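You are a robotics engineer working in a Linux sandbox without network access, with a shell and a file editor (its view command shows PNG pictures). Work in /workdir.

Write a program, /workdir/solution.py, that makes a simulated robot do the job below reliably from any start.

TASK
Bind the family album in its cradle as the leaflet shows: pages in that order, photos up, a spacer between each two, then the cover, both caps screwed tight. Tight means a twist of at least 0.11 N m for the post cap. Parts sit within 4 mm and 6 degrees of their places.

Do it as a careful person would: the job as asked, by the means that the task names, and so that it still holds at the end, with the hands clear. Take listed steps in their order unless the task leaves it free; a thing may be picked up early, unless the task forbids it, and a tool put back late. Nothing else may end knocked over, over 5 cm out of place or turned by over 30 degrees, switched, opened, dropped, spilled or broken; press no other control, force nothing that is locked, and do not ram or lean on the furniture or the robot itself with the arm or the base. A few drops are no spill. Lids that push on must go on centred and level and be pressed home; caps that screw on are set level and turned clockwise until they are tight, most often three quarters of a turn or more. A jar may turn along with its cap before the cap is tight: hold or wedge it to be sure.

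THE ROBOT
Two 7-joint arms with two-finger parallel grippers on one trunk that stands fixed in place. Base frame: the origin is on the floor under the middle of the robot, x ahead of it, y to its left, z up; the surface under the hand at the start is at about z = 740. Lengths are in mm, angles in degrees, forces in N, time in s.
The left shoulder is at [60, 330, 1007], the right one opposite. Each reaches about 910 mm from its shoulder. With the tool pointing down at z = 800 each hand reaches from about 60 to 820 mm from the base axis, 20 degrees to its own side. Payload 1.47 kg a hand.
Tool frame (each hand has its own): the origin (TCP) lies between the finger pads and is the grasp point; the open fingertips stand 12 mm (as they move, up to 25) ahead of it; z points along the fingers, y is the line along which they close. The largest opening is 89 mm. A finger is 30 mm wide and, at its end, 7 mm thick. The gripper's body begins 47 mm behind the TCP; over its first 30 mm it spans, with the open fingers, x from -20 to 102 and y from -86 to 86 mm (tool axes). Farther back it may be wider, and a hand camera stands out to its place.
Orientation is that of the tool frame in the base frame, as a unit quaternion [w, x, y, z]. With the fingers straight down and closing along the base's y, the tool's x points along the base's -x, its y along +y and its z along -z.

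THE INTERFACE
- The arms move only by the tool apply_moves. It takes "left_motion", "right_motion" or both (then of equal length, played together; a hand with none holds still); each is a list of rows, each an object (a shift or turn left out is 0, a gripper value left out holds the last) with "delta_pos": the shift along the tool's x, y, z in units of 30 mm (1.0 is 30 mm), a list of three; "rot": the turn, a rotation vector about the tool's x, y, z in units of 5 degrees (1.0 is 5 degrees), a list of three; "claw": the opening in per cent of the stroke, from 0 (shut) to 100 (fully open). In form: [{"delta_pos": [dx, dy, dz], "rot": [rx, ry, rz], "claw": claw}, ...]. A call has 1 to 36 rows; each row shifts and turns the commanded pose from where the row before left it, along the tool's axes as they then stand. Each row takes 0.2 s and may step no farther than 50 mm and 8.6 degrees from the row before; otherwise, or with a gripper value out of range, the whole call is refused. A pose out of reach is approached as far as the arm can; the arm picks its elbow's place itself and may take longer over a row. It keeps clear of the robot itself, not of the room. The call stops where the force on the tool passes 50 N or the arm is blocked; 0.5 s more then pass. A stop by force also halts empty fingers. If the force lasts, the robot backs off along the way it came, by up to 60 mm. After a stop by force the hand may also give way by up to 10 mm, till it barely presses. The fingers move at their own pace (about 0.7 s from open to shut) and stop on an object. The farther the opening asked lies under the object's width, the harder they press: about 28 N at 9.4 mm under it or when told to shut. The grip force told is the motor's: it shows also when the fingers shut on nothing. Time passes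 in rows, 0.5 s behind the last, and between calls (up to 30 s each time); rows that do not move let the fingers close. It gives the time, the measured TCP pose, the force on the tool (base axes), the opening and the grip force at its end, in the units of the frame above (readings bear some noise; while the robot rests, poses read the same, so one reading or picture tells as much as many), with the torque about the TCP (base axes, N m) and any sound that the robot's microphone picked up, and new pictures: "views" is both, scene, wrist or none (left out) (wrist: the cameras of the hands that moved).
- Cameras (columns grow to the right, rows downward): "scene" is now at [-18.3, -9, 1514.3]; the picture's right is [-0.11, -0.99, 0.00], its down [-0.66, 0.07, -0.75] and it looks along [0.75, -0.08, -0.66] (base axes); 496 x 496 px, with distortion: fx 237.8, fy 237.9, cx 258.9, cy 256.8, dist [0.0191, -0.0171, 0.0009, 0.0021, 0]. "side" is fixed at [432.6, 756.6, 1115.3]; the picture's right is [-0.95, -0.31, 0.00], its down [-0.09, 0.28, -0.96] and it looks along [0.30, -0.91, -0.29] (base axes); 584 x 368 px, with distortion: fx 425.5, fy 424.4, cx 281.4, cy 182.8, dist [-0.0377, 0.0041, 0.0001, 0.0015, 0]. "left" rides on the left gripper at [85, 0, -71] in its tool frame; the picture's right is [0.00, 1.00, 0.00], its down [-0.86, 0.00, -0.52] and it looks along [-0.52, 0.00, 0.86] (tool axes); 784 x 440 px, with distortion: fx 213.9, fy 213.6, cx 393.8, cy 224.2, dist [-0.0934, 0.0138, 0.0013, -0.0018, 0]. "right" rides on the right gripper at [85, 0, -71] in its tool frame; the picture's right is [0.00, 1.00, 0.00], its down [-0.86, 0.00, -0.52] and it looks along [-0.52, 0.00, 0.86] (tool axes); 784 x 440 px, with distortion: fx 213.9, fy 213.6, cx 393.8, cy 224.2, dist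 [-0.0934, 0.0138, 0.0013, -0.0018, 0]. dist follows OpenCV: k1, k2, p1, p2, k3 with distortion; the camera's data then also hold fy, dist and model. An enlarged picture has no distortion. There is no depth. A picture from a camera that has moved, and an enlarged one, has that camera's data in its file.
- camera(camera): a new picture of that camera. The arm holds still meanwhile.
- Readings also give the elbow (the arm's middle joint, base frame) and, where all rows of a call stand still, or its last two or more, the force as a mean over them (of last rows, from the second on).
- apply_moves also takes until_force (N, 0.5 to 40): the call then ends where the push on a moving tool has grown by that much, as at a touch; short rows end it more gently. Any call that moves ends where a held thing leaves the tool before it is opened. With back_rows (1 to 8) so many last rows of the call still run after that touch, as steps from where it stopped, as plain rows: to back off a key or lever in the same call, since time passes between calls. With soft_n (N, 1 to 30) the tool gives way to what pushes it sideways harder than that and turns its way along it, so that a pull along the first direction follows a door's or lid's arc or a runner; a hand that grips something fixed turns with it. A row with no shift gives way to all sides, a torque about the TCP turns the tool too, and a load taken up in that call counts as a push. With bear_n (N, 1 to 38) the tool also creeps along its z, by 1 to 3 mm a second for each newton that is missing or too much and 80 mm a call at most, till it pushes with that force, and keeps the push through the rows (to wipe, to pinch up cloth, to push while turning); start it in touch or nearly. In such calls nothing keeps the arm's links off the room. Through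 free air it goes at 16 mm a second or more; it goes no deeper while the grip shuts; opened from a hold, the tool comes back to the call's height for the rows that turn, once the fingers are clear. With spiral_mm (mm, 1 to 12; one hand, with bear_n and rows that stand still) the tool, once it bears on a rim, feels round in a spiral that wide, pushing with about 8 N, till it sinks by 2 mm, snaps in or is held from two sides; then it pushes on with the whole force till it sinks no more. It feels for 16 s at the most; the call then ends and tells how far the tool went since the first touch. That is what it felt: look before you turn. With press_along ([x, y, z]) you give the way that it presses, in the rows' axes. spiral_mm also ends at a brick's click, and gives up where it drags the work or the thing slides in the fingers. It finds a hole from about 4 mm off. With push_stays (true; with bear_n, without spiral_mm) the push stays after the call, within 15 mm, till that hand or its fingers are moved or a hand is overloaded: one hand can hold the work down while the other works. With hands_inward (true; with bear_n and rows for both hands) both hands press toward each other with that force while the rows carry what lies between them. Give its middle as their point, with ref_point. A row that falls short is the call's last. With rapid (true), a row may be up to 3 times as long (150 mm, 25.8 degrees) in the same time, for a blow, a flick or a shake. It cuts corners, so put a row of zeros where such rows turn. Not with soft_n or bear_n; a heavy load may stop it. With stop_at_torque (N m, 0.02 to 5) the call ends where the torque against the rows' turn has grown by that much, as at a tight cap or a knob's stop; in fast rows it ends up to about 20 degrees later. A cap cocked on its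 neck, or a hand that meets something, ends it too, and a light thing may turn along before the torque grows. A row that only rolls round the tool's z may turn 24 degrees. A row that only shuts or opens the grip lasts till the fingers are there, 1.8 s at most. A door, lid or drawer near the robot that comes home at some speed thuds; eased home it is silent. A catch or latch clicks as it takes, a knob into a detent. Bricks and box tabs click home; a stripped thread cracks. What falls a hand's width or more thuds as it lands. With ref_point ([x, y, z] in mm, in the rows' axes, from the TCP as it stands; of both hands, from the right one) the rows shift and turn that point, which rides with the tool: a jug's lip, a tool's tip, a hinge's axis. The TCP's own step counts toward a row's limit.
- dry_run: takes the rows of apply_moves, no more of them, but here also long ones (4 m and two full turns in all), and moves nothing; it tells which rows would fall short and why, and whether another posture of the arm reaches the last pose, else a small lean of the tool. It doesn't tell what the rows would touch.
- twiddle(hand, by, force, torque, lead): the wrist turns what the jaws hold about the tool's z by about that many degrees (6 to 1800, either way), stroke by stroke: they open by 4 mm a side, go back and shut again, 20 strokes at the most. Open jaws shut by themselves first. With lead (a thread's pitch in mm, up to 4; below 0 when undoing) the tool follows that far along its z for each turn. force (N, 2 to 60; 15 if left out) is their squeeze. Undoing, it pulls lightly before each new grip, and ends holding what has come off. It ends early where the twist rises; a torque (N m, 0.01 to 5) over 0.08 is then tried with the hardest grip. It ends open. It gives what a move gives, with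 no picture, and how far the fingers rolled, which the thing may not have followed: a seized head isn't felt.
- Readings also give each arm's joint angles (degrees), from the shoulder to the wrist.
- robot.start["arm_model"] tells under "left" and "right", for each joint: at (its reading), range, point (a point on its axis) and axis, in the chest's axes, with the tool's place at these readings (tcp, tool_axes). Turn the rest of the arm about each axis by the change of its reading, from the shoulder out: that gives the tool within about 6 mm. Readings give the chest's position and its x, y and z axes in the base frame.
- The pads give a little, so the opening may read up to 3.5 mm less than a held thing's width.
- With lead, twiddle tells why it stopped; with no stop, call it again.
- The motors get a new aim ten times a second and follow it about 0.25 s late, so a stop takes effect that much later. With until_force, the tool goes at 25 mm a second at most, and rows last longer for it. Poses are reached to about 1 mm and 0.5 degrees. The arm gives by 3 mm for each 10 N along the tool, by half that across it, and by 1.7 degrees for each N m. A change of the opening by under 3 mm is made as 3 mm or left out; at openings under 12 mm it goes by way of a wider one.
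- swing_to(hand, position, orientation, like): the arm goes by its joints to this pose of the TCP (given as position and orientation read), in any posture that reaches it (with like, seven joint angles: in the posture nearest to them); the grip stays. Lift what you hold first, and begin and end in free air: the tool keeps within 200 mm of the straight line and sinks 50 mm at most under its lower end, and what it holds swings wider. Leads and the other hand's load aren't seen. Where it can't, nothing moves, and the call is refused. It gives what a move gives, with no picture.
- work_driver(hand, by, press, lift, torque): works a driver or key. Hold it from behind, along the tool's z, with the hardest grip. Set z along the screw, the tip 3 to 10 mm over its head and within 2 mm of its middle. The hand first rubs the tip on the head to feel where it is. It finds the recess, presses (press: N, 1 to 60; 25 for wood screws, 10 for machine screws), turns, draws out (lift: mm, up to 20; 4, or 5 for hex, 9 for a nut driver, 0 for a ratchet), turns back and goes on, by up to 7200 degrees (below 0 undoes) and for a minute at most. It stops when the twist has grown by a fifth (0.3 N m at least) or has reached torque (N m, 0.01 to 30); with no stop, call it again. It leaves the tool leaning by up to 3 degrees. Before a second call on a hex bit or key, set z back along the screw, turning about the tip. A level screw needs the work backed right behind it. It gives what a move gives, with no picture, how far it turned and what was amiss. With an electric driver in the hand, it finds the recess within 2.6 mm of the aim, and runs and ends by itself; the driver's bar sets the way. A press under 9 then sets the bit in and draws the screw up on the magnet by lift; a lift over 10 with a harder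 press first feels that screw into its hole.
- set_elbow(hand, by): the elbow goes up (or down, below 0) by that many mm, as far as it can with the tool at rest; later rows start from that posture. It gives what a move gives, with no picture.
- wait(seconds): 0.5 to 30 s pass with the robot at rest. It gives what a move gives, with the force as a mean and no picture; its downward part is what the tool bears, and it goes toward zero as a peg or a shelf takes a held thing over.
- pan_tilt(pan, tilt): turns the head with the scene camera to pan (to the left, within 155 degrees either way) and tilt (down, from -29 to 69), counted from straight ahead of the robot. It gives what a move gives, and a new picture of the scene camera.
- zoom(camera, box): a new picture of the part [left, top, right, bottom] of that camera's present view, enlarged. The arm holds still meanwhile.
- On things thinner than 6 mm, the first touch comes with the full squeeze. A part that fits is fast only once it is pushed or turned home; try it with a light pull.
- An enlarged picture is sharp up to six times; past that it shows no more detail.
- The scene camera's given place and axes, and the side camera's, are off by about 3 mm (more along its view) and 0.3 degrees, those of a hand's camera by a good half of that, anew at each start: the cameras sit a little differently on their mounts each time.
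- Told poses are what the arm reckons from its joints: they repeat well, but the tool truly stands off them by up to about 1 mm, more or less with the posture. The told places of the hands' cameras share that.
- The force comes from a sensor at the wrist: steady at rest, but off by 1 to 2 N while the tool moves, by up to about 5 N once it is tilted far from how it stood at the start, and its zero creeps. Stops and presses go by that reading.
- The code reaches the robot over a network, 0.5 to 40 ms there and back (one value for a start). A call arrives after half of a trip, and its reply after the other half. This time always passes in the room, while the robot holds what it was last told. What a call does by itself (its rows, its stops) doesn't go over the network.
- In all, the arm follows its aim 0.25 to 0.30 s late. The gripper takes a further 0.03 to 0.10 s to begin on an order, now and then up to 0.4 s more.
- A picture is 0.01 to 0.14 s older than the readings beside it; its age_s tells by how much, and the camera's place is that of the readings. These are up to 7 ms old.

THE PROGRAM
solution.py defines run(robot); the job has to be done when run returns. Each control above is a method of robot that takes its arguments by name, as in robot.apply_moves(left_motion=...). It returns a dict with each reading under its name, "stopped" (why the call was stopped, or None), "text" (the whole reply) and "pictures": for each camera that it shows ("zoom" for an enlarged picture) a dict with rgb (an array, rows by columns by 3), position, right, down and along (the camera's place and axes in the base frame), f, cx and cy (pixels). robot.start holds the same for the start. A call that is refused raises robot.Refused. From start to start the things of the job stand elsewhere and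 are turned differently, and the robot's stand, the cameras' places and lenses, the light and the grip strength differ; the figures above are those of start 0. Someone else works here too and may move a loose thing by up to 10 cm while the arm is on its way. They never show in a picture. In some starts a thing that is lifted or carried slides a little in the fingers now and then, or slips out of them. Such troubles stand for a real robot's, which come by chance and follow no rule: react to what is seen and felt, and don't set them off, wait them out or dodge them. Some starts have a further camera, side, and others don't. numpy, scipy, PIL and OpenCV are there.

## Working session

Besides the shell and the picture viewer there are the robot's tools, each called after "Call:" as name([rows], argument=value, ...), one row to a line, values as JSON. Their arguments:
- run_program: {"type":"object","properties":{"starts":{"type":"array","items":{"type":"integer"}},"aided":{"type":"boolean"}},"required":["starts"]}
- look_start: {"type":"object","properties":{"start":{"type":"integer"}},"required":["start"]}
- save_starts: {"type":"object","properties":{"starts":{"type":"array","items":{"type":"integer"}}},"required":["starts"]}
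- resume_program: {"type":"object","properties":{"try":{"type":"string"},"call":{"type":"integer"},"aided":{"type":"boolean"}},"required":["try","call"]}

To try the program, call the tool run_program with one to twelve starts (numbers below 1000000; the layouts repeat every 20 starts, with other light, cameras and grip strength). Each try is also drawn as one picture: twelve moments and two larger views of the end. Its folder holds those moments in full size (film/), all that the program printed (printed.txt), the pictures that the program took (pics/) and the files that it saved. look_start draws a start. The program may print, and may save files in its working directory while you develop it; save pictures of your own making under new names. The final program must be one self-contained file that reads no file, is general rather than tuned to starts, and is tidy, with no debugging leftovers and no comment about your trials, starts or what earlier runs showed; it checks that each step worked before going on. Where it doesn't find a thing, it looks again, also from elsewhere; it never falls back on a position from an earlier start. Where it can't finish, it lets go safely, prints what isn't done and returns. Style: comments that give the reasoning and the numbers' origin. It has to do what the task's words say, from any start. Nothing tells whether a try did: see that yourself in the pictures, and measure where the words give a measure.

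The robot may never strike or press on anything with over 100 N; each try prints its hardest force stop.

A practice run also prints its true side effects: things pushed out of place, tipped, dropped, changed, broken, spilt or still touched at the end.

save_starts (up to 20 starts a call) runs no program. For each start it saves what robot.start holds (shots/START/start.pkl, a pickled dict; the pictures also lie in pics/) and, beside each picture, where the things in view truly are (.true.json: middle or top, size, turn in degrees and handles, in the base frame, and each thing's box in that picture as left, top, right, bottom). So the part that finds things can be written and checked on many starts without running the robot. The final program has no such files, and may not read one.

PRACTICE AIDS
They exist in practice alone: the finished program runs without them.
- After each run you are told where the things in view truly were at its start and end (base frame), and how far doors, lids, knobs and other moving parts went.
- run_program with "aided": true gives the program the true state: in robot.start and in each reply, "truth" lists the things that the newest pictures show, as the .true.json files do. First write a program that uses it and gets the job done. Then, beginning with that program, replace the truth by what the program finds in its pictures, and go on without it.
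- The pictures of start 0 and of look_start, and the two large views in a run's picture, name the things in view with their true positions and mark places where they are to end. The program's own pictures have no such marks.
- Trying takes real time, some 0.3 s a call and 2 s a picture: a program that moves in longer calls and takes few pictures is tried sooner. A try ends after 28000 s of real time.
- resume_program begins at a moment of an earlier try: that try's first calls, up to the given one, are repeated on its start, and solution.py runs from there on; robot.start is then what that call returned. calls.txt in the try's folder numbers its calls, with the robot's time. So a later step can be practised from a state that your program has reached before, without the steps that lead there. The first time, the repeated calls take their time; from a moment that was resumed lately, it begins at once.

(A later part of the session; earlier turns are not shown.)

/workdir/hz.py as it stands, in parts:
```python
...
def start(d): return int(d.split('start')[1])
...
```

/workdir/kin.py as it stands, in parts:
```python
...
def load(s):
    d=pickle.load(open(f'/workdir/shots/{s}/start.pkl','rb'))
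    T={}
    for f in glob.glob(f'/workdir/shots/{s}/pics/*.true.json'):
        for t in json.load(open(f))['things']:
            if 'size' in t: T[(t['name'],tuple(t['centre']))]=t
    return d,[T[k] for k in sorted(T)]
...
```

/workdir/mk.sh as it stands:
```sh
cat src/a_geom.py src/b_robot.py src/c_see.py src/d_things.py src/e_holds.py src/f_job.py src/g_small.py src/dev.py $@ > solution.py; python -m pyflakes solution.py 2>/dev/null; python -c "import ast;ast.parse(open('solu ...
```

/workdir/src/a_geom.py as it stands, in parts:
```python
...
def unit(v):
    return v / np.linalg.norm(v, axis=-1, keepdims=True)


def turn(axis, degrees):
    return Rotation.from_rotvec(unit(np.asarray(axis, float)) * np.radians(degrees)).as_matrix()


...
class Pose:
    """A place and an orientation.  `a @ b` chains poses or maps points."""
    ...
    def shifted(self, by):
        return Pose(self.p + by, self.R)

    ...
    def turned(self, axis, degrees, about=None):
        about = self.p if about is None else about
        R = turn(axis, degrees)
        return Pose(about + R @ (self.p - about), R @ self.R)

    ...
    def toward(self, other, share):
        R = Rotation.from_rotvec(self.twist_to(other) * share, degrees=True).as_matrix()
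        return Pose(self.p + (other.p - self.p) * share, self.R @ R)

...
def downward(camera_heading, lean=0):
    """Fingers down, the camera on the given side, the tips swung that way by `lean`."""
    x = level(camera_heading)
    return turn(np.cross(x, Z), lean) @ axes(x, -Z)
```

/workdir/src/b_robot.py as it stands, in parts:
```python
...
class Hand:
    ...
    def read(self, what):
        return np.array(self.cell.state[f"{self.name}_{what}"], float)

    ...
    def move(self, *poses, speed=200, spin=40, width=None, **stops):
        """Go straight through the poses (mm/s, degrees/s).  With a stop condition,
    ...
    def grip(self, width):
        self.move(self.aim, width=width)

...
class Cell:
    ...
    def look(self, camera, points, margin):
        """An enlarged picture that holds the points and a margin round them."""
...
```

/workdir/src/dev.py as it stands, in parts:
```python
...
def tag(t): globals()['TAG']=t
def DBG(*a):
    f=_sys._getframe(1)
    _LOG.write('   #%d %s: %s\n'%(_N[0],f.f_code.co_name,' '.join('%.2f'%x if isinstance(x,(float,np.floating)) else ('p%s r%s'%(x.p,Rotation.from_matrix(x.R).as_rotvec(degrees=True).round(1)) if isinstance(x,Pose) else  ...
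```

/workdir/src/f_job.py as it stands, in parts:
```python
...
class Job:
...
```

View /workdir/v/a.jpg

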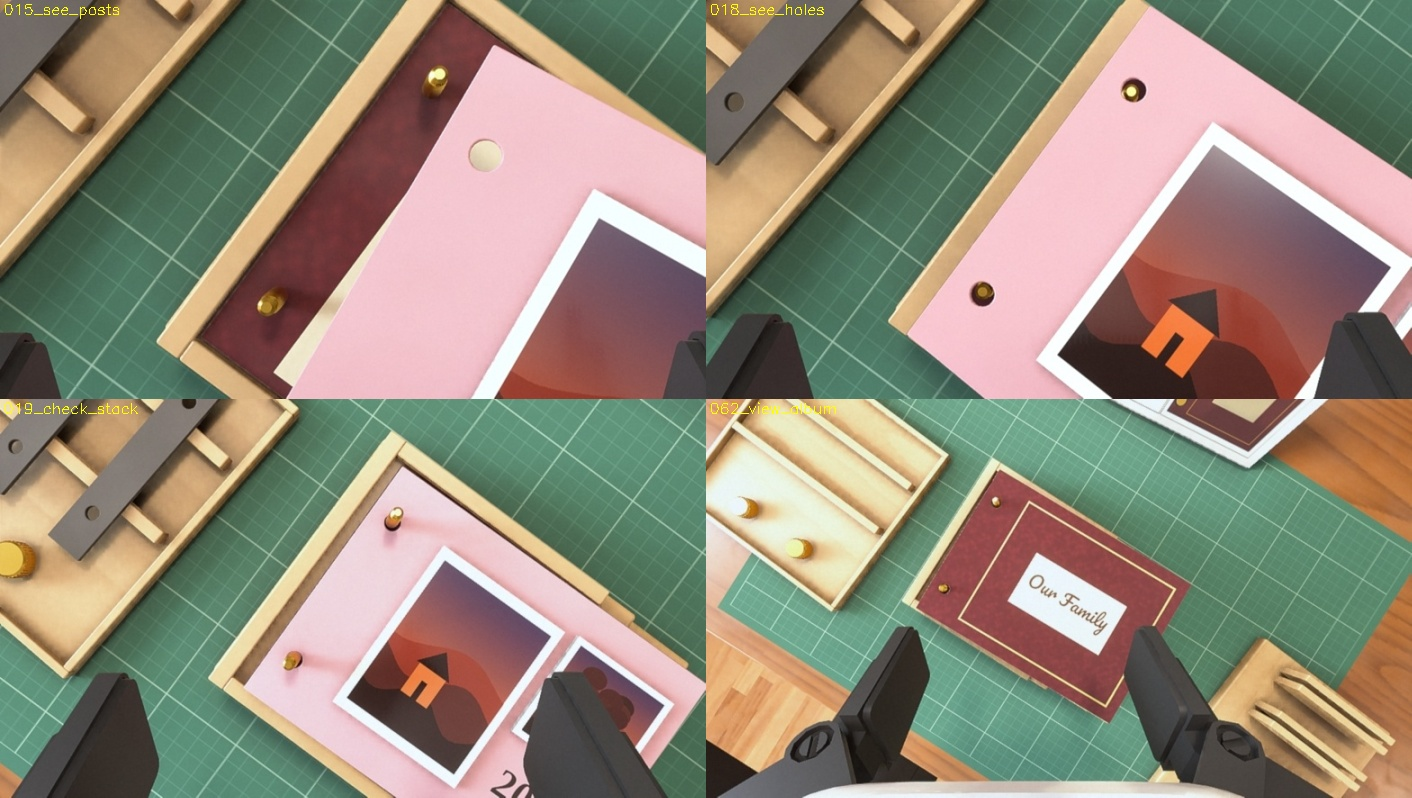

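```bash
cd /workdir; sed -n '58,66p' runs/037_start201/calls.txt; cat src/x5.py | head -40; python - <<'E'
import pickle
d=pickle.load(open('runs/037_start201/018_see_holes.pkl','rb')); print(d['state'].keys())
E
ls runs/037_start201/film | head -20; ls shots/1/pics
```

```text
58 94.9 s zoom
59 96.2 s apply_moves
60 96.2 s zoom
61 98.5 s apply_moves
62 99.8 s apply_moves
63 101.3 s apply_moves
64 103.9 s apply_moves
65 103.9 s zoom
66 105.2 s apply_moves

def run(robot):
    job=Job(robot); hand=job.left; self=job
    job.tray=job.seek('tray',job.see_tray); job.find_album(); job.calibrate(hand)
    caps=job.find_parts(job.see_caps)
    centre=caps[0].p-5.5*Z
    way=heading(job.tray.R[:,0])
    for k in range(5):
        side=k%2
        grasp=pinch(Pose(centre).at_height(TRAY_FLOOR+0.5).p,way,-10,6)
        hand.move(pinch(centre+40*Z-10*level(way),way,10,6),width=34)
        tag('close%d'%k); job.cell.look('left',centre,30)
        hand.move(grasp.shifted(14*Z),speed=80)
        hand.move(grasp,until_force=4)
        hand.grip(0); DBG('w',hand.width)
        load=hand.pose.inverse()@centre
        hand.move(hand.aim.shifted(40*Z),speed=60)
        R=downward(way,65); spot=centre.copy(); spot[2]=TRAY_FLOOR+11.5
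        down=Pose(spot-R@load,R)
        hand.move(down.shifted(45*Z)); tag('tilt%d'%k); job.cell.look('left',down.shifted(45*Z)@load,30)
        hand.move(down.shifted(8*Z),speed=60)
        t=hand.move(down,speed=15,until_force=3); DBG(t,hand.pose.p-down.p)
        hand.grip(28)
        tag('down%d'%k); job.cell.look('left',spot,30)
        hand.move(hand.aim.shifted(45*Z),speed=60)
        hand.move(overhead(hand,job.tray.p,260),width=STROKE)
        tag('far%d'%k); v=job.cell.look('left',job.tray.p,170)
        hand.move(overhead(hand,spot,150),width=STROKE)
        tag('over%d'%k); v=job.cell.look('left',spot,40)
        a=scan(v,CAP,Pose(spot).at_height(TRAY_FLOOR+11),30,1,tint=BRASS)[0]
        b=scan(v,CAP_SIDE,Pose(spot).at_height(TRAY_FLOOR+12),30,1,spread(90,5),BRASS)[0]
        DBG(*a,*b)
        centre=(a[1].p-5.5*Z) if a[0]>b[0] else b[1].p-2*Z
        if b[0]>a[0]: way=(heading(b[1].R[:,0])+90)%180-90
dict_keys(['stopped', 'time', 'left_position', 'left_orientation', 'left_ft_force', 'left_ft_torque', 'left_width', 'left_grasp_force', 'left_joint angles', 'left_elbow', 'right_position', 'right_orientation', 'right_ft_force', 'right_ft_torque', 'right_width', 'right_grasp_force', 'right_joint angles', 'right_elbow', 'chest position', 'chest axes', 'head pan, tilt', "right joints allow a turn about the tool's z of", 'left_mean force', 'right_mean force', "left joints allow a turn about the tool's z of", '1.69 times; it has an f, cx and cy of its own', '4.47 times; it has an f, cx and cy of its own', '1.51 times; it has an f, cx and cy of its own', '1.47 times; it has an f, cx and cy of its own', '1.58 times; it has an f, cx and cy of its own', '1.49 times; it has an f, cx and cy of its own', '1.57 times; it has an f, cx and cy of its own', '5.13 times; it has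 an f, cx and cy of its own', '1.61 times; it has an f, cx and cy of its own', '1.24 times; it has an f, cx and cy of its own', '3.96 times; it has an f, cx and cy of its own', '3.22 times; it has an f, cx and cy of its own', '1.99 times; it has an f, cx and cy of its own', '3.40 times; it has an f, cx and cy of its own'])
00_0s.png
01_27s.png
02_62s.png
03_100s.png
04_142s.png
05_198s.png
06_246s.png
07_340s.png
08_469s.png
09_580s.png
10_679s.png
11_758s.png
000_left.json
000_left.png
000_left.true.json
000_right.json
000_right.png
000_right.true.json
000_scene.json
000_scene.png
000_scene.true.json
000_side.json
000_side.png
000_side.true.json
```

```bash
cd /workdir; cat src/x2.py src/x3.py src/x4.py | head -80; grep -n "lay_sheet" solution.py | head; python - <<'E'
import pickle
s=pickle.load(open('shots/1/start.pkl','rb')); print(s.keys())
E
```

```text
def upright(hand,point,roll,z_extra=0):
    az=heading(point-hand.shoulder)
    for lean in range(0,40,2):
        R=downward(az,lean)
        if hand.stretch(Pose(point,R).backed(z_extra))<EASY_STRETCH-8: break
    return Pose(point,R@turn(Z,roll)).backed(z_extra)
def run(robot):
    cell=Cell(robot); L,R=cell.left,cell.right
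    cell.T=layout(robot); _pk.dump(cell.T,open('T.pkl','wb'))
    for h in (L,R):
        h.move(h.aim.at_height(max(1080,h.aim.p[2])))
        h.swing(Pose([330,-480*h.side,1100],downward(0)))
    cell.turn_head(np.array([650,0,800.]))
    tag('survey'); cell.look('scene',[[400,-520,740],[400,540,740],[1100,-400,1010],[1100,400,1010]],0)
    C=np.array(truth(cell,'album back')[0]['centre'],float); C[2]=815; mid=C+[0,78,0]
    tag('leaflet'); cell.look('scene',[C+[180,-150,-75],C+[380,260,190],C+[380,-200,190]],20)
    sheets=truth(cell,'album page')+truth(cell,'album cover')
    tag('rackscene'); cell.look('scene',[sheet_pose(t)@SHEET_CORNERS for t in sheets],30)
    small=np.array([t['centre'] for t in truth(cell,'spacer strip')+truth(cell,'post cap')],float)
    tag('trayscene'); cell.look('scene',small,110)
    posts=[mid+[40,0,0],mid+[-40,0,0]]
    # left camera over the tray
    t=small.mean(0); L.move(observer(L,t,260)); tag('tray'); cell.look('left',small,70)
    s=np.array(truth(cell,'spacer strip')[1]['centre'],float); yaw=truth(cell,'spacer strip')[1]['yaw']+90
    L.move(Pose(s+[0,0,60]-45*level(yaw),downward(yaw)),width=40); tag('strip'); cell.look('left',[s+65*level(yaw),s-65*level(yaw)],25)
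    for c in truth(cell,'post cap'):
        c=np.array(c['centre'],float); L.move(Pose(c+[-45,0,75],downward(0))); tag('cap'); cell.look('left',c,35)
    L.move(L.aim.at_height(900),width=89)
    for roll in (80,0,-80):
        L.move(upright(L,mid,roll,70),spin=40); tag('cal'); cell.look('left',posts,14)
    L.move(L.aim.shifted([-60,0,100])); L.swing(Pose([330,480,1100],downward(0)))
    sheet=sheet_pose(sheets[1])
    grip,hold,free,out=plan_pick(R,sheet)
    pre=(sheet@grip); pre=Pose(pre.p,hold.R)
    high=pre.shifted(90*Z).turned(sheet.R[:,1],-20)
    R.swing(high.shifted([-60,0,30])); R.move(high)
    tops=[sheet_pose(t)@SHEET_CORNERS[2:] for t in sheets]
    tag('rackhigh'); cell.look('right',tops,20)
    R.move(pre.shifted(45*Z).turned(sheet.R[:,1],-4),width=18)
    tag('racknear'); cell.look('right',sheet@SHEET_CORNERS[2:],25)
    ob=observer(R,mid+[0,-11,0]); R.move(R.aim.shifted([-40,0,40]),ob.at_height(1020),ob,width=89)
    tag('posts'); cell.look('right',posts,25)
def run(robot):
    cell=Cell(robot); h=cell.left
    def arrive(goal,stopped): h.aim=goal
    h.arrive=arrive
    ax=np.array([620,48,950.])
    for lean,rad,n in ((0,8,17),(0,30,17),(10,30,17),(0,8,31),(14,8,17)):
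        def stroke(a,b): return [pinch(ax,-25+w,lean,rad) for w in np.linspace(a,b,n)]
        h.swing(stroke(-60,60)[0]); o=[]
        for i in range(8):
            s=(-1)**i
            h.move(*stroke(-60*s,60*s)[1:],spin=43)
            o.append(np.r_[turn(Z,25)@(h.pose.p-h.aim.p),h.aim.twist_to(h.pose)[2]])
        print(lean,rad,n); print(np.array(o).T.round(1))
OPEN,RISE=5.5,0
def run(robot):
    st=pickle.load(open('/workdir/shots/3/start.pkl','rb')) if False else None
    class C:
        state=dict(robot.start)
        def call(self,control,**a):
            r=getattr(robot,control)(**a); self.state.update(r); return r
    c=C(); h=Hand.__new__(Hand); h.cell=c; h.name='left'; h.aim=h.pose
    sheet=h.pose@SIDE_GRIP.inverse(); bound=sheet@SHEET_HOLES
    h.move(h.aim.shifted(RISE*Z),width=OPEN); h.grip(OPEN); print(h.width)
    out = h.aim.shifted(-76 * bound.R[:, 1]).turned(bound.R[:, 0], 2, bound.p)
    h.move(out, speed=100)
    h.move(out.backed(70), out.backed(70).shifted([0, 60, 120]))
    robot.camera(camera='right')
953:            self.lay_sheet(sheet)
1058:    def lay_sheet(self, sheet):
dict_keys(['stopped', 'text', 'time', 'left_position', 'left_orientation', 'left_ft_force', 'left_ft_torque', 'left_width', 'left_grasp_force', 'left_joint angles', 'left_elbow', 'right_position', 'right_orientation', 'right_ft_force', 'right_ft_torque', 'right_width', 'right_grasp_force', 'right_joint angles', 'right_elbow', 'chest position', 'chest axes', 'head pan, tilt', 'pictures', 'arm_model'])
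```

```bash
cd /workdir; python - <<'E'
import pickle,numpy as np
s=pickle.load(open('shots/1/start.pkl','rb'))
def conv(o):
    if isinstance(o,dict): return {k:conv(v) for k,v in o.items()}
    if isinstance(o,(list,tuple,np.ndarray)): return [conv(v) for v in o]
    return o.item() if hasattr(o,'item') else o
open('src/res.py','w').write('''
_ARM=%r
def resumed(robot):
    st=dict(robot.start); st['arm_model']=_ARM
    st['pictures']={c:robot.camera(camera=c)['pictures'][c] for c in ('scene','left','right')}
    class R:
        start=st
        def __getattr__(self,k): return getattr(robot,k)
    return Job(R())
def tr(job,*names):
    return [(t['name'],t.get('centre'),t.get('yaw'),t.get('size')) for t in job.cell.state.get('truth',[]) if any(n in t['name'] for n in names)]
'''%conv(s['arm_model']))
E
cat > src/x8.py <<'E'
def run(robot):
    job=resumed(robot); left,right=job.left,job.right
    C=np.array([560,-30,790.])
    # look from the free end, low
    d=unit(np.array([-0.15,1,-0.55])); 
    R=downward(80,75)
    right.move(right.aim.shifted([0,-150,60]))
    right.move(Pose([575,-260,985],downward(60,30)))
    right.move(Pose([570,-200,880],downward(85,50)))
    def snap(n):
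        tag(n); job.cell.look('right',[C+[0,80,20],C+[0,-80,20]],90); DBG(tr(job,'album back','album page')[:2],left.read('ft_force'))
    snap('held')
    bound=Pose([558.4,48.4,799],turn(X,-9))
    left.grip(7); snap('open')
    out=left.aim.shifted(-76*bound.R[:,1]).turned(bound.R[:,0],2,bound.p); a=left.aim
    for i in range(1,8):
        left.move(a.toward(out,i/7),speed=100); snap('s%d'%i)
E
sh mk.sh src/res.py src/x8.py
```

```text
(no output)
```

Call:
resume_program(try="037_start201", call=61, aided=true)

```text
start 201: the program crashed; ended at 104 s after 6 calls; force stops 1, the hardest at 52 N; side effects: album page pink is still touched; album page blue is still touched; picture: runs/038_start201/film.png
truly, at the start (base frame, mm): album page middle [492.0, -317.0, 840.0], turned -5.0 degrees; spacer strip middle [559.0, 284.0, 756.0], turned -94.0 degrees; album page middle [576.0, -324.0, 840.0], turned -5.0 degrees; spacer strip middle [555.0, 229.0, 756.0], turned -94.0 degrees; album page middle [451.0, -313.0, 840.0], turned -5.0 degrees; spacer strip middle [551.0, 174.0, 756.0], turned -94.0 degrees; album page middle [536.0, -321.0, 840.0], turned -5.0 degrees; album cover middle [612.0, -327.0, 840.0], turned 174.0 degrees; post cap middle [468.0, 271.0, 750.0], turned 86.0 degrees; post cap middle [463.0, 201.0, 750.0], turned 86.0 degrees; page rack middle [529.0, -320.0, 758.0], turned -95.0 degrees; album back middle [560.0, -30.0, 800.0], turned -90.0 degrees; binding cradle middle [560.0, -30.0, 765.0], turned -90.0 degrees; binding tray middle [533.0, 231.0, 747.0], turned -94.0 degrees
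truly, at the end (base frame, mm): album page middle [560.0, -28.0, 811.0], turned -90.0 degrees; spacer strip middle [559.0, 284.0, 756.0], turned -94.0 degrees; album page middle [572.0, -323.0, 840.0], turned -5.0 degrees; spacer strip middle [555.0, 229.0, 756.0], turned -94.0 degrees; album page middle [451.0, -313.0, 840.0], turned -5.0 degrees; spacer strip middle [551.0, 174.0, 756.0], turned -94.0 degrees; album page middle [522.0, -319.0, 840.0], turned 175.0 degrees; album cover middle [616.0, -328.0, 840.0], turned -5.0 degrees; post cap middle [468.0, 271.0, 750.0], turned 86.0 degrees; post cap middle [463.0, 201.0, 750.0], turned 86.0 degrees; album back middle [560.0, -30.0, 800.0], turned -90.0 degrees; binding cradle middle [560.0, -30.0, 765.0], turned -90.0 degrees; page rack middle [529.0, -320.0, 758.0], turned -95.0 degrees; binding tray middle [533.0, 231.0, 747.0], turned -94.0 degrees; album leaflet middle [857.0, 75.0, 873.0], turned -84.0 degrees
Traceback (most recent call last):
  File "solution.py", line 1509, in run
    right.move(Pose([570,-200,880],downward(85,50)))
    ~~~~~~~~~~^^^^^^^^^^^^^^^^^^^^^^^^^^^^^^^^^^^^^^
  File "solution.py", line 234, in move
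    self.arrive(part[-1][1], stopped)
    ~~~~~~~~~~~^^^^^^^^^^^^^^^^^^^^^^
  File "solution.py", line 241, in arrive
    raise Trouble(f"the {self.name} hand did not get to {goal.p.round()}: "
<run_path>.Trouble: the right hand did not get to [ 570. -200.  880.]: stopped in row 4 (right hand): the force on the tool passed its limit at 52 N (the readings are from after the stop); the commanded pose is now the measured one
```

```bash
cd /workdir; cat > src/x8.py <<'E'
def run(robot):
    job=resumed(robot); left,right=job.left,job.right
    C=np.array([560,-30,790.])
    print(robot.start.get('pictures',{}).keys())
    def snap(n):
        tag(n); job.cell.look('right',[C+[0,80,20],C+[0,-80,20]],70); print(n,tr(job,'album back','album page')[:1],tr(job,'album back'),left.read('ft_force'),left.read('ft_torque'))
    snap('held')
    bound=Pose([558.4,48.4,799],turn(X,-9))
    left.grip(7); snap('open')
    out=left.aim.shifted(-76*bound.R[:,1]).turned(bound.R[:,0],2,bound.p); a=left.aim
    for i in range(1,8):
        left.move(a.toward(out,i/7),speed=100); snap('s%d'%i)
E
sh mk.sh src/res.py src/x8.py
```

```text
(no output)
```

Call:
resume_program(try="037_start201", call=61, aided=true)

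```text
start 201: the program ran to its end; ended at 106 s after 20 calls; force stops 0; side effects: none; picture: runs/039_start201/film.png
truly, at the start (base frame, mm): album page middle [492.0, -317.0, 840.0], turned -5.0 degrees; spacer strip middle [559.0, 284.0, 756.0], turned -94.0 degrees; album page middle [576.0, -324.0, 840.0], turned -5.0 degrees; spacer strip middle [555.0, 229.0, 756.0], turned -94.0 degrees; album page middle [451.0, -313.0, 840.0], turned -5.0 degrees; spacer strip middle [551.0, 174.0, 756.0], turned -94.0 degrees; album page middle [536.0, -321.0, 840.0], turned -5.0 degrees; album cover middle [612.0, -327.0, 840.0], turned 174.0 degrees; post cap middle [468.0, 271.0, 750.0], turned 86.0 degrees; post cap middle [463.0, 201.0, 750.0], turned 86.0 degrees; page rack middle [529.0, -320.0, 758.0], turned -95.0 degrees; album back middle [560.0, -30.0, 800.0], turned -90.0 degrees; binding cradle middle [560.0, -30.0, 765.0], turned -90.0 degrees; binding tray middle [533.0, 231.0, 747.0], turned -94.0 degrees
truly, at the end (base frame, mm): album page middle [560.0, -35.0, 791.0], turned -89.0 degrees; spacer strip middle [559.0, 284.0, 756.0], turned -94.0 degrees; album page middle [576.0, -324.0, 840.0], turned -5.0 degrees; spacer strip middle [555.0, 229.0, 756.0], turned -94.0 degrees; album page middle [451.0, -313.0, 840.0], turned -5.0 degrees; spacer strip middle [551.0, 174.0, 756.0], turned -94.0 degrees; album page middle [536.0, -321.0, 840.0], turned -5.0 degrees; album cover middle [612.0, -327.0, 840.0], turned -1.0 degrees; post cap middle [468.0, 271.0, 750.0], turned 86.0 degrees; post cap middle [463.0, 201.0, 750.0], turned 86.0 degrees; album back middle [561.0, -35.0, 800.0], turned -89.0 degrees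; binding cradle middle [560.0, -30.0, 765.0], turned -90.0 degrees; page rack middle [529.0, -320.0, 758.0], turned -95.0 degrees; binding tray middle [533.0, 231.0, 747.0], turned -94.0 degrees; album leaflet middle [857.0, 75.0, 873.0], turned -84.0 degrees
dict_keys([])
held [('album page', [560.0, -29.0, 811.0], -90.0, [180.0, 130.0, 5.0])] [('album back', [560.0, -30.0, 800.0], -90.0, [180.0, 130.0, 30.0])] [-2.1  1.8 -0.4] [-0.07 -0.01 -0.27]
open [('album page', [560.0, -29.0, 807.0], -90.0, [180.0, 130.0, 5.0])] [('album back', [560.0, -30.0, 800.0], -90.0, [180.0, 130.0, 30.0])] [-1.8  1.8 -0.6] [-0.05 -0.02 -0.29]
s1 [('album page', [560.0, -31.0, 806.0], -89.0, [180.0, 130.0, 5.0])] [('album back', [560.0, -31.0, 800.0], -89.0, [180.0, 130.0, 30.0])] [-2.   1.8 -0.6] [-0.05 -0.01 -0.27]
s2 [('album page', [560.0, -32.0, 806.0], -89.0, [180.0, 130.0, 5.0])] [('album back', [560.0, -32.0, 800.0], -89.0, [180.0, 130.0, 30.0])] [-2.2  1.6 -0.7] [-0.05 -0.02 -0.22]
s3 [('album page', [560.0, -33.0, 805.0], -89.0, [180.0, 130.0, 5.0])] [('album back', [560.0, -33.0, 800.0], -89.0, [180.0, 130.0, 30.0])] [-2.   1.9 -0.5] [-0.05 -0.01 -0.28]
s4 [('album page', [560.0, -33.0, 805.0], -89.0, [180.0, 130.0, 5.0])] [('album back', [560.0, -34.0, 800.0], -89.0, [180.0, 130.0, 30.0])] [-2.   1.7 -0.6] [-0.05 -0.02 -0.27]
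s5 [('album page', [560.0, -34.0, 805.0], -89.0, [180.0, 130.0, 5.0])] [('album back', [561.0, -34.0, 800.0], -89.0, [180.0, 130.0, 30.0])] [-2.2  1.7 -0.6] [-0.06 -0.03 -0.25]
s6 [('album page', [560.0, -34.0, 804.0], -89.0, [180.0, 130.0, 5.0])] [('album back', [561.0, -35.0, 800.0], -89.0, [180.0, 130.0, 30.0])] [-2.4  1.4 -0.6] [-0.06 -0.04 -0.22]
s7 [('album page', [560.0, -35.0, 791.0], -89.0, [180.0, 130.0, 5.0])] [('album back', [561.0, -35.0, 800.0], -89.0, [180.0, 130.0, 30.0])] [-2.3  1.8 -0.3] [-0.05 -0.02 -0.27]
```

```bash
cd /workdir; for d in runs/032* runs/036* runs/037*; do echo -n "${d:5} "; grep 'square_up: p' $d/log.txt | sed 's/.*square_up: p//; s/ *25\. *\] r\[[^ ]* *[^ ]* *[^ ]* */ /' | tr '\n' ' '; echo; done | cut -c1-200; grep -h 'set_cap: [-0-9.]*$' runs/03[267]*/log.txt | awk '{print $3}' | sort -n | tr '\n' ' '
```

```text
032_start10 [ -1.85 -13.53  [-0.13 -6.48  [ 0.   -0.19 -0.2] [ 0.92 -0.13 -1.2] 
032_start11 [ -1.74 -10.25  [ 0.3  -2.05  [ 0.19 -0.8  [ 1.   -0.06 -0.7] 
032_start12 [-1.7  -8.16  [ 0.25 -5.37  [ 0.27 -0.15  [ 0.52 -0.29 -0.1] 
032_start13 [ -2.05 -12.  [ 0.52 -0.35  [-0.84  0.5  
032_start14 [-1.57 -9.87  [ 0.95 -1.01  [-0.01  0.71  
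032_start15 [-1.21 -8.6  [ 0.71 -0.71  [ 1.14 -0.47 -0.8] 
032_start16 
032_start17 
032_start18 [-1.54 -9.2  [ 0.54  0.06 -0.1] 
032_start19 
032_start3 
032_start9 [ -0.8  -10.87  [ 0.45 -5.22  [ 0.78 -2.08 -0.2] [ 0.43  0.4  [ 1.24 -0.99 -0.1] 
036_start101 
036_start102 [-1.54 -8.19  [ 0.07 -1.04  [ 0.66 -1.06 -0.7] 
036_start104 [ -1.59 -12.76  [ 0.45 -1.99 -0.1] [ 0.43 -1.03 -0.3] [ 0.68 -0.49 -0.6] 
036_start16 
036_start17 [-2.4 -9.  [-0.27 -1.43  [ 0.73 -2.08 -1.] [ 0.44 -1.04 -0.6] 
036_start18 [-1.13 -8.33  [ 0.98  0.41  [ 0.6   0.72 -0.] 
036_start19 
036_start3 [-2.08 -8.72  [ 1.21 -1.86  [ 1.09 -0.85  [ 0.93  0.4 -0.3] 
037_start200 
037_start201 [-1.48 -9.55  [ 1.35 -1.42  
037_start202 [-2.63 -9.46  [-0.68 -1.11  [-0.08  0.82 -0.4] 
037_start203 
037_start204 [ -1.72 -10.65  [ 0.69  0.49 -0.2] [ 0.18  0.59 -0.2] 
037_start205 [ -2.04 -11.47  [ 0.41  0.31  [ 0.25  0.54 -0.] 
037_start206 
037_start207 [-1.7  -8.12  [ 1.22 -0.85 -0.7] [ 0.31  0.95 -0.] 
037_start208 [-1.06 -9.57  [ 0.37 -0.52  [ 0.44  0.45 -0.3] 
037_start209 [ -1.67 -10.61  [ 0.12 -1.8 -0.] [-0.16  0.2 -0.1] [ 1.    0.33 -0.9] 
037_start210 [ -1.67 -10.28  [ 0.58 -5.67  [ 1.01  0.51 -0.2] [ 1.48  0.34 -0.8] 
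037_start211 [-1.8  -8.68  [ 0.88 -1.1 -0.] [ 1.3  -0.25 -1.] 
0.03 0.21 0.30 0.35 0.40 0.42 0.50 0.51 0.53 0.55 0.57 0.58 0.61 0.62 0.68 0.69 0.70 0.81 0.86 0.87 0.91 0.93 0.93 1.07 1.10 1.16 1.22 4.57 4.74 4.77 4.82 5.04 5.19 5.21 
```

```bash
cd /workdir; grep -n 'TROUBLE' runs/037_start210/log.txt | cut -c1-150; awk '/TROUBLE the far cap/{f=1} f' runs/037_start210/log.txt | grep -v -e tighten -e 'see_caps: 0\.[0-3]' -e touch | sed 's/ F\[.*\] w/ w/; s/<add_cap:[0-9]*//' | cut -c1-170 | head -130
```

```text
298:   #58 attempt: TROUBLE the cover the right hand did not get to [ 610. -232.  977.]: stopped in row 5 (right hand): the held thing left the tool; 
387:   #71 attempt: TROUBLE the far cap the left hand did not get to [561. 163. 867.]: stopped in row 5 (left hand): the held thing left the tool; the
527:   #84 attempt: TROUBLE the near cap the fingers met something beside it
563:   #88 attempt: TROUBLE the near cap the left hand did not get to [431. 329. 912.]: 80 mm and 28 degrees short
599:   #92 attempt: TROUBLE the near cap the left hand did not get to [432. 329. 912.]: 76 mm and 26 degrees short
657:   #101 attempt: TROUBLE the near cap the left hand did not get to [430. 326. 912.]: 84 mm and 29 degrees short
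   #71 attempt: TROUBLE the far cap the left hand did not get to [561. 163. 867.]: stopped in row 5 (left hand): the held thing left the tool; the commanded pose is now t
326 t464 l clear:765<attempt:751 p[541.4, 201.7, 868.6] q[-17, 15, 34, 118, -11, 50, 7] w8.0 g0   
327 t465 l clear:766<attempt:751 p[541.6, 202.0, 938.6] q[-18, 8, 34, 113, -6, 60, 4] w8.0 g0   
328 t467 l rise:267<park:794 p[543.1, 202.1, 1059.3] q[-17, 5, 34, 97, -3, 79, 1] w8.0 g0   
329 t470 l swing:206<park:795 p[331.0, 479.4, 1099.7] q[-30, -32, 0, 124, 0, 88, -29] w8.0 g0 like[-31, -32, 2, 125, 1, 88, -30]  
330 t471 r rise:267<view_album:873 p[330.0, -479.3, 1099.8] q[-30, -32, 1, 125, 0, 88, -30] w88.7 g0   
331 t475 r view_album:874<find_parts:1135 p[531.7, 70.8, 922.8] q[3, 19, 37, 117, -30, 18, 21] w88.7 g0   
   #72 locate: see_album 0.72 0.96 p[560.92  71.72 808.  ] r[ -0.   -0.  -90.1] moved p[-0.26 -0.07  0.  ] r[0. 0. 0.]
333 t478 r rise:267<park:794 p[531.2, 71.5, 1058.7] q[-5, 8, 47, 107, -10, 37, 7] w88.7 g0   
334 t480 r swing:206<park:795 p[331.0, -479.5, 1100.5] q[-30, -32, 1, 124, 0, 88, -29] w88.7 g0 like[-31, -32, 2, 125, 1, 88, -30]  
335 t482 l rise:267<find_parts:1141 p[330.2, 480.1, 1099.6] q[-30, -32, 0, 125, 0, 88, -29] w8.0 g0   
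336 t485 l find_parts:1142<find_upright_cap:1289 p[527.8, 115.8, 963.8] q[-12, -9, 37, 138, 15, 19, -11] w88.7 g0   
   #73 see_caps: 0.84 0.59 [450.26 290.94 756.  ]
338 t487 l rise:267<find_parts:1141 p[527.8, 114.9, 963.7] q[-12, -9, 37, 138, 14, 19, -10] w88.7 g0   
339 t488 l find_parts:1142<find_upright_cap:1289 p[481.8, 325.6, 910.6] q[-16, -20, 22, 159, 27, 9, -20] w88.7 g0   
   #74 see_caps: 0.91 1.00 [447.92 294.23 756.  ]
   #74 see_caps: 0.74 0.88 [551.45 265.51 756.  ]
   #74 locate: find_parts 0.77 0.84 p[518.12 326.02 755.  ] r[ 0.   0.  -3.7] moved p[-0.31  1.14  0.  ] r[0.  0.  0.9]
341 t490 l find_upright_cap:1291<take_cap:1339 p[411.5, 297.7, 851.3] q[8, -20, 9, 173, 40, -5, -28] w88.7 g0   
   #75 find_upright_cap: 0.78 0.52 0.01 p[447.92 294.93 756.  ] r[0. 0. 0.] p[444.92 294.23 756.  ] r[ 0.  0. 15.]
343 t491 l take_cap:1350 p[445.6, 295.5, 812.2] q[-32, 1, 37, 145, -1, 34, 2] w32.5 g0   
   #76 locate: see_cap_face 0.87 0.91 p[448.07 294.24 756.  ] r[0. 0. 0.] moved p[ 0.15 -0.69  0.  ] r[0. 0. 0.]
345 t492 l pick:1163<take_cap:1353 p[455.3, 294.1, 786.0] q[-31, 8, 35, 144, -9, 30, 8] w32.5 g0   
346 t493 l pick:1164<take_cap:1353 p[455.2, 293.7, 771.4] q[-30, 11, 33, 144, -12, 28, 10] w32.5 g0   
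   #76 pick: 8.63
347 t494 l pick:1170<take_cap:1353 p[455.3, 293.7, 771.4] q[-30, 11, 33, 144, -12, 28, 10] w19.9 g29   
348 t495 l carry:249<pick:1173 p[455.1, 293.6, 796.6] q[-31, 6, 36, 144, -6, 32, 6] w19.9 g28   
349 t496 l rise:267<pick:1174 p[454.4, 293.8, 874.0] q[-30, -8, 35, 140, 6, 46, -3] w19.9 g28   
350 t498 l carry:249<set_cap:1382 p[561.1, 162.4, 865.9] q[-20, 23, 42, 111, -19, 53, 13] w19.9 g28   
   #77 find_posts: 0.81 1.00 p[559.57 149.   815.  ] r[ 0.   0.  -0.1]
   #78 locate: see_held_cap 0.93 1.00 p[553.73 165.11 851.7 ] r[  0.1  -0.  -18.5] moved p[0.   0.11 1.19] r[0. 0. 0.]
353 t499 l set_cap:1385 p[608.9, 150.9, 852.1] q[-14, 33, 38, 99, -24, 56, 14] w19.9 g28   
   #79 locate: see_held_cap 0.95 1.00 p[601.69 153.71 826.93] r[ -0.   -0.2 -18.5] moved p[ 0.   -0.28 -0.23] r[0. 0. 0.]
   #79 set_cap: 0.93
   #80 locate: see_held_cap 0.95 1.00 p[598.33 148.87 827.09] r[ -0.1   0.3 -18.4] moved p[ 0.   -0.02  0.09] r[0. 0. 0.]
   #80 set_cap: [0. 0. 0.] -0.16 [-1.23 -0.07 12.09]
   #81 locate: see_held_cap 0.95 1.00 p[597.95 150.18 827.27] r[ -0.   -0.1 -18.5] moved p[ 0.   -0.02  0.04] r[0. 0. 0.]
   #81 set_cap: [-1.3  0.   0. ] -0.34 [-1.62  1.23 12.27]
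   #82 locate: see_held_cap 0.95 1.00 p[599.79 149.04 824.81] r[  0.3  -0.1 -18.5] moved p[ 0.    0.08 -0.17] r[0. 0. 0.]
   #82 set_cap: [1.3 0.  0. ] 2.12 [0.22 0.09 9.81]
424 t634 l add_cap:1415<<lambda>:1454 p[608.1, 151.1, 876.3] q[-6, 28, 28, 98, -15, 57, 41] w27.9 g0   
425 t634 l rise:267<find_parts:1141 p[607.9, 150.4, 911.2] q[-6, 26, 29, 96, -14, 62, 40] w27.9 g0   
426 t637 l find_parts:1142<find_upright_cap:1289 p[482.1, 325.4, 911.2] q[-8, -19, 12, 160, 14, 8, -9] w88.7 g0   
   #83 see_caps: 0.75 0.88 [551.19 266.11 756.  ]
   #83 locate: find_parts 0.81 0.91 p[519.17 325.5  755.  ] r[ 0.   0.  -4.3] moved p[ 1.08 -0.45  0.  ] r[ 0.   0.  -0.6]
428 t639 l find_upright_cap:1291<take_cap:1339 p[515.5, 270.0, 851.9] q[-5, 0, 15, 155, 12, -6, -9] w88.7 g0   
   #84 find_upright_cap: 0.35 0.67 0.81 p[551.89 266.11 756.  ] r[0. 0. 0.] p[549.19 269.11 756.  ] r[  0.   0. -70.]
430 t641 l tumble:1321<find_upright_cap:1300 p[542.8, 266.4, 823.5] q[-9, 21, 15, 115, 0, 54, 26] w31.5 g0   
431 t642 l pick:1163<tumble:1323 p[543.2, 265.0, 786.6] q[-8, 25, 15, 116, -2, 49, 27] w31.5 g0   
432 t644 l pick:1164<tumble:1323 p[543.2, 265.2, 781.1] q[-8, 26, 14, 116, -2, 48, 27] w31.5 g0  stopped in row 1 (left hand): the force on the tool changed by as much as
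433 t644 l pick:1165<tumble:1323 p[542.9, 265.2, 781.3] q[-8, 26, 14, 116, -2, 48, 27] w31.5 g0   
   #84 pick: 0.90
   #84 attempt: TROUBLE the near cap the fingers met something beside it
434 t645 l clear:765<attempt:751 p[542.9, 265.3, 781.3] q[-8, 26, 14, 116, -2, 48, 27] w39.5 g0   
435 t647 l clear:766<attempt:751 p[554.6, 270.0, 849.8] q[-9, 20, 15, 111, 0, 58, 26] w39.5 g0   
436 t649 l rise:267<park:794 p[553.9, 269.4, 1059.7] q[-8, 12, 15, 87, 2, 91, 26] w39.5 g0   
437 t650 l swing:206<park:795 p[329.2, 480.1, 1100.1] q[-30, -32, 0, 125, 0, 88, -29] w39.5 g0 like[-31, -32, 2, 125, 1, 88, -30]  
438 t652 r rise:267<view_album:873 p[329.8, -480.6, 1100.2] q[-30, -32, 1, 124, 0, 88, -30] w88.7 g0   
439 t656 r view_album:874<find_parts:1135 p[530.9, 71.0, 922.0] q[4, 19, 37, 117, -30, 19, 23] w88.7 g0   
   #85 locate: see_album 0.68 0.94 p[561.1   71.93 808.  ] r[ -0.   -0.  -90.7] moved p[-0.93  1.65  0.  ] r[ 0.   0.  -0.6]
441 t657 r rise:267<park:794 p[532.3, 69.5, 1058.4] q[-5, 8, 47, 107, -11, 37, 7] w88.7 g0   
442 t659 r swing:206<park:795 p[329.7, -480.5, 1099.9] q[-31, -33, 1, 125, 1, 88, -30] w88.7 g0 like[-31, -32, 2, 125, 1, 88, -30]  
443 t660 l rise:267<find_parts:1141 p[330.0, 480.0, 1100.2] q[-30, -32, 0, 124, 0, 88, -29] w39.5 g0   
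444 t663 l find_parts:1142<find_upright_cap:1289 p[528.3, 115.8, 963.4] q[-11, -9, 37, 138, 15, 18, -11] w88.7 g0   
446 t664 l rise:267<find_parts:1141 p[528.3, 115.8, 963.5] q[-11, -9, 37, 138, 15, 18, -11] w88.7 g0   
447 t666 l find_parts:1142<find_upright_cap:1289 p[483.0, 326.4, 910.0] q[-16, -19, 22, 159, 28, 9, -20] w88.7 g0   
   #87 see_caps: 0.74 0.97 [551.8  265.39 756.  ]
   #87 locate: find_parts 0.78 0.81 p[519.49 325.39 755.  ] r[ 0.   0.  -4.3] moved p[ 0.32 -0.08  0.  ] r[ 0.  0. -0.]
449 t667 l find_upright_cap:1291<take_cap:1339 p[515.2, 271.1, 851.4] q[-14, 0, 26, 154, 21, -6, -17] w88.7 g0   
   #88 find_upright_cap: 0.35 0.68 0.77 p[551.8  266.09 756.  ] r[0. 0. 0.] p[548.8  268.39 756.  ] r[  0.   0. -70.]
451 t670 l tumble:1321<find_upright_cap:1300 p[540.7, 265.8, 822.5] q[-13, 21, 20, 115, -3, 54, 28] w31.9 g0   
452 t671 l pick:1163<tumble:1323 p[540.7, 265.8, 786.2] q[-12, 25, 19, 116, -4, 49, 29] w31.9 g0   
453 t672 l pick:1164<tumble:1323 p[540.7, 265.4, 772.6] q[-12, 27, 18, 116, -5, 47, 29] w31.9 g0   
   #88 pick: 9.66
454 t674 l pick:1170<tumble:1323 p[540.7, 265.4, 772.3] q[-12, 27, 18, 116, -5, 47, 29] w11.2 g28   
455 t675 l carry:249<pick:1173 p[540.7, 265.8, 797.0] q[-12, 24, 19, 116, -4, 50, 29] w11.2 g28   
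456 t676 l rise:267<pick:1174 p[539.8, 266.8, 875.5] q[-13, 16, 20, 112, 0, 62, 27] w11.2 g28   
457 t678 l carry:249<tumble:1329 p[448.3, 329.9, 778.5] q[-41, 62, 29, 163, -14, -95, -37] w11.2 g27   
458 t680 l tumble:1330<find_upright_cap:1300 p[447.9, 329.5, 768.5] q[-44, 66, 30, 162, -16, -95, -41] w11.2 g28  stopped in row 1 (left hand): the force on the tool chan
459 t681 l tumble:1332<find_upright_cap:1300 p[447.9, 329.5, 768.6] q[-44, 66, 30, 162, -16, -95, -41] w19.2 g0   
460 t682 l tumble:1333<find_upright_cap:1300 p[445.1, 329.8, 833.0] q[-50, 37, 45, 173, 2, -77, -28] w19.2 g0   
   #88 attempt: TROUBLE the near cap the left hand did not get to [431. 329. 912.]: 80 mm and 28 degrees short
461 t683 l clear:765<attempt:751 p[445.1, 329.7, 833.3] q[-50, 37, 45, 173, 2, -77, -28] w27.2 g0   
462 t686 l clear:766<attempt:751 p[389.9, 333.6, 867.4] q[65, 58, -76, 181, -27, -94, 48] w27.2 g0   
463 t688 l rise:267<park:794 p[390.3, 332.6, 1058.0] q[92, 63, -149, 162, -93, -78, 86] w27.2 g0   
464 t694 l swing:206<park:795 p[329.9, 479.7, 1100.3] q[-30, -32, 0, 125, 0, 88, -29] w27.2 g0 like[-31, -32, 2, 125, 1, 88, -30]  
465 t694 r rise:267<view_album:873 p[329.8, -480.1, 1100.1] q[-30, -32, 1, 125, 1, 88, -30] w88.7 g0   
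466 t698 r view_album:874<find_parts:1135 p[534.2, 70.9, 933.6] q[2, 18, 39, 116, -29, 20, 21] w88.7 g0   
   #89 locate: see_album 0.72 0.98 p[561.44  71.32 808.  ] r[ -0.   -0.  -90.7] moved p[0.61 0.35 0.  ] r[0. 0. 0.]
468 t700 r rise:267<park:794 p[534.0, 71.3, 1060.2] q[-5, 9, 48, 106, -11, 37, 8] w88.7 g0   
469 t702 r swing:206<park:795 p[329.4, -480.2, 1100.8] q[-31, -33, 1, 125, 1, 88, -30] w88.7 g0 like[-31, -32, 2, 125, 1, 88, -30]  
470 t702 l rise:267<find_parts:1141 p[330.0, 479.7, 1100.2] q[-30, -32, 0, 125, 0, 88, -29] w27.2 g0   
471 t706 l find_parts:1142<find_upright_cap:1289 p[529.6, 115.9, 963.2] q[-12, -9, 37, 138, 14, 18, -11] w88.7 g0   
473 t707 l rise:267<find_parts:1141 p[529.2, 114.6, 963.3] q[-12, -9, 37, 138, 14, 18, -10] w88.7 g0   
474 t709 l find_parts:1142<find_upright_cap:1289 p[482.9, 325.8, 910.4] q[-15, -19, 20, 159, 24, 9, -18] w88.7 g0   
   #91 see_caps: 0.52 0.78 [441.81 332.54 756.  ]
   #91 locate: find_parts 0.78 0.78 p[519.7  325.87 755.  ] r[ 0.   0.  -3.8] moved p[0.18 0.5  0.  ] r[0.  0.  0.5]
476 t711 l find_upright_cap:1291<take_cap:1339 p[404.8, 331.9, 851.9] q[2, -23, 9, 176, 34, -4, -23] w88.7 g0   
   #92 find_upright_cap: 0.35 0.76 0.70 p[442.51 333.24 756.  ] r[0. 0. 0.] p[441.81 329.54 756.  ] r[ 0.  0. 85.]
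478 t713 l tumble:1321<find_upright_cap:1300 p[452.2, 327.9, 821.4] q[-32, 7, 33, 134, -6, 50, 0] w31.5 g0   
479 t714 l pick:1163<tumble:1323 p[452.1, 328.4, 785.2] q[-31, 13, 31, 135, -11, 44, 4] w31.5 g0   
480 t715 l pick:1164<tumble:1323 p[452.3, 328.7, 771.7] q[-30, 15, 30, 136, -13, 42, 5] w31.5 g0   
   #92 pick: 10.58
481 t716 l pick:1170<tumble:1323 p[452.4, 328.6, 772.1] q[-30, 15, 30, 135, -13, 42, 5] w10.8 g28   
482 t717 l carry:249<pick:1173 p[451.8, 328.7, 796.3] q[-31, 11, 32, 135, -9, 46, 3] w10.8 g28   
483 t718 l rise:267<pick:1174 p[451.8, 328.8, 874.7] q[-32, 0, 32, 132, -1, 59, -4] w10.8 g28   
484 t722 l carry:249<tumble:1329 p[454.0, 330.2, 796.3] q[-21, 49, 14, 164, -9, -95, -17] w10.8 g28   
485 t723 l tumble:1330<find_upright_cap:1300 p[454.6, 330.3, 770.9] q[-38, 62, 28, 161, -13, -94, -36] w10.8 g28   
486 t724 l tumble:1332<find_upright_cap:1300 p[454.5, 330.3, 770.9] q[-38, 62, 28, 161, -13, -94, -35] w18.4 g0   
487 t726 l tumble:1333<find_upright_cap:1300 p[448.1, 329.5, 838.1] q[-46, 29, 43, 174, 3, -71, -22] w18.4 g0   
   #92 attempt: TROUBLE the near cap the left hand did not get to [432. 329. 912.]: 76 mm and 26 degrees short
488 t727 l clear:765<attempt:751 p[449.0, 329.9, 839.0] q[-46, 28, 44, 174, 3, -71, -22] w26.4 g0   
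489 t730 l clear:766<attempt:751 p[390.3, 333.5, 877.2] q[72, 63, -86, 181, -35, -92, 56] w26.4 g0   
490 t731 l rise:267<park:794 p[388.9, 334.1, 1060.9] q[90, 64, -149, 160, -94, -79, 87] w26.4 g0   
491 t740 l swing:206<park:795 p[330.0, 480.7, 1100.2] q[-30, -32, 0, 124, 0, 88, -29] w26.4 g0 like[-31, -32, 2, 125, 1, 88, -30]  
492 t741 r rise:267<view_album:873 p[329.8, -479.9, 1099.8] q[-31, -32, 1, 125, 1, 88, -30] w88.7 g0   
493 t745 r view_album:874<find_parts:1135 p[533.5, 71.3, 943.3] q[-1, 18, 42, 116, -28, 22, 20] w88.7 g0   
   #93 locate: see_album 0.70 0.96 p[561.42  71.39 808.  ] r[ -0.   -0.  -90.7] moved p[-0.08 -0.02  0.  ] r[ 0.  0. -0.]
495 t746 r rise:267<park:794 p[533.6, 71.1, 1060.5] q[-8, 9, 50, 106, -12, 37, 8] w88.7 g0   
496 t748 r swing:206<park:795 p[329.7, -480.4, 1099.9] q[-32, -32, 2, 125, 1, 88, -30] w88.7 g0 like[-31, -32, 2, 125, 1, 88, -30]  
497 t749 l rise:267<find_parts:1141 p[330.1, 479.7, 1100.0] q[-30, -32, 0, 124, 0, 88, -29] w26.4 g0   
498 t752 l find_parts:1142<find_upright_cap:1289 p[528.7, 114.2, 963.8] q[-12, -9, 37, 138, 14, 18, -10] w88.7 g0   
500 t753 l rise:267<find_parts:1141 p[528.4, 114.1, 963.7] q[-12, -9, 37, 138, 14, 18, -10] w88.7 g0   
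501 t754 l find_parts:1142<find_upright_cap:1289 p[483.6, 327.1, 910.2] q[-16, -19, 21, 159, 27, 9, -20] w88.7 g0   
   #95 see_caps: 0.52 0.75 [463.24 333.4  756.  ]
503 t756 l rise:267<park:794 p[483.3, 326.7, 1059.8] q[-21, -35, 19, 143, 19, 40, -14] w88.7 g0   
504 t758 l swing:206<park:795 p[329.7, 480.5, 1099.8] q[-30, -33, 0, 125, 0, 87, -30] w88.7 g0 like[-31, -32, 2, 125, 1, 88, -30]  
   #96 see_tray: 0.78 p[520. 330. 755.] r[ 0.  0. -3.]
507 t760 l rise:267<find_parts:1141 p[329.8, 480.4, 1100.0] q[-30, -32, 1, 125, 0, 88, -30] w88.7 g0   
508 t762 l find_parts:1142<find_upright_cap:1289 p[483.6, 329.5, 911.3] q[-14, -19, 18, 159, 22, 9, -16] w88.7 g0   
```

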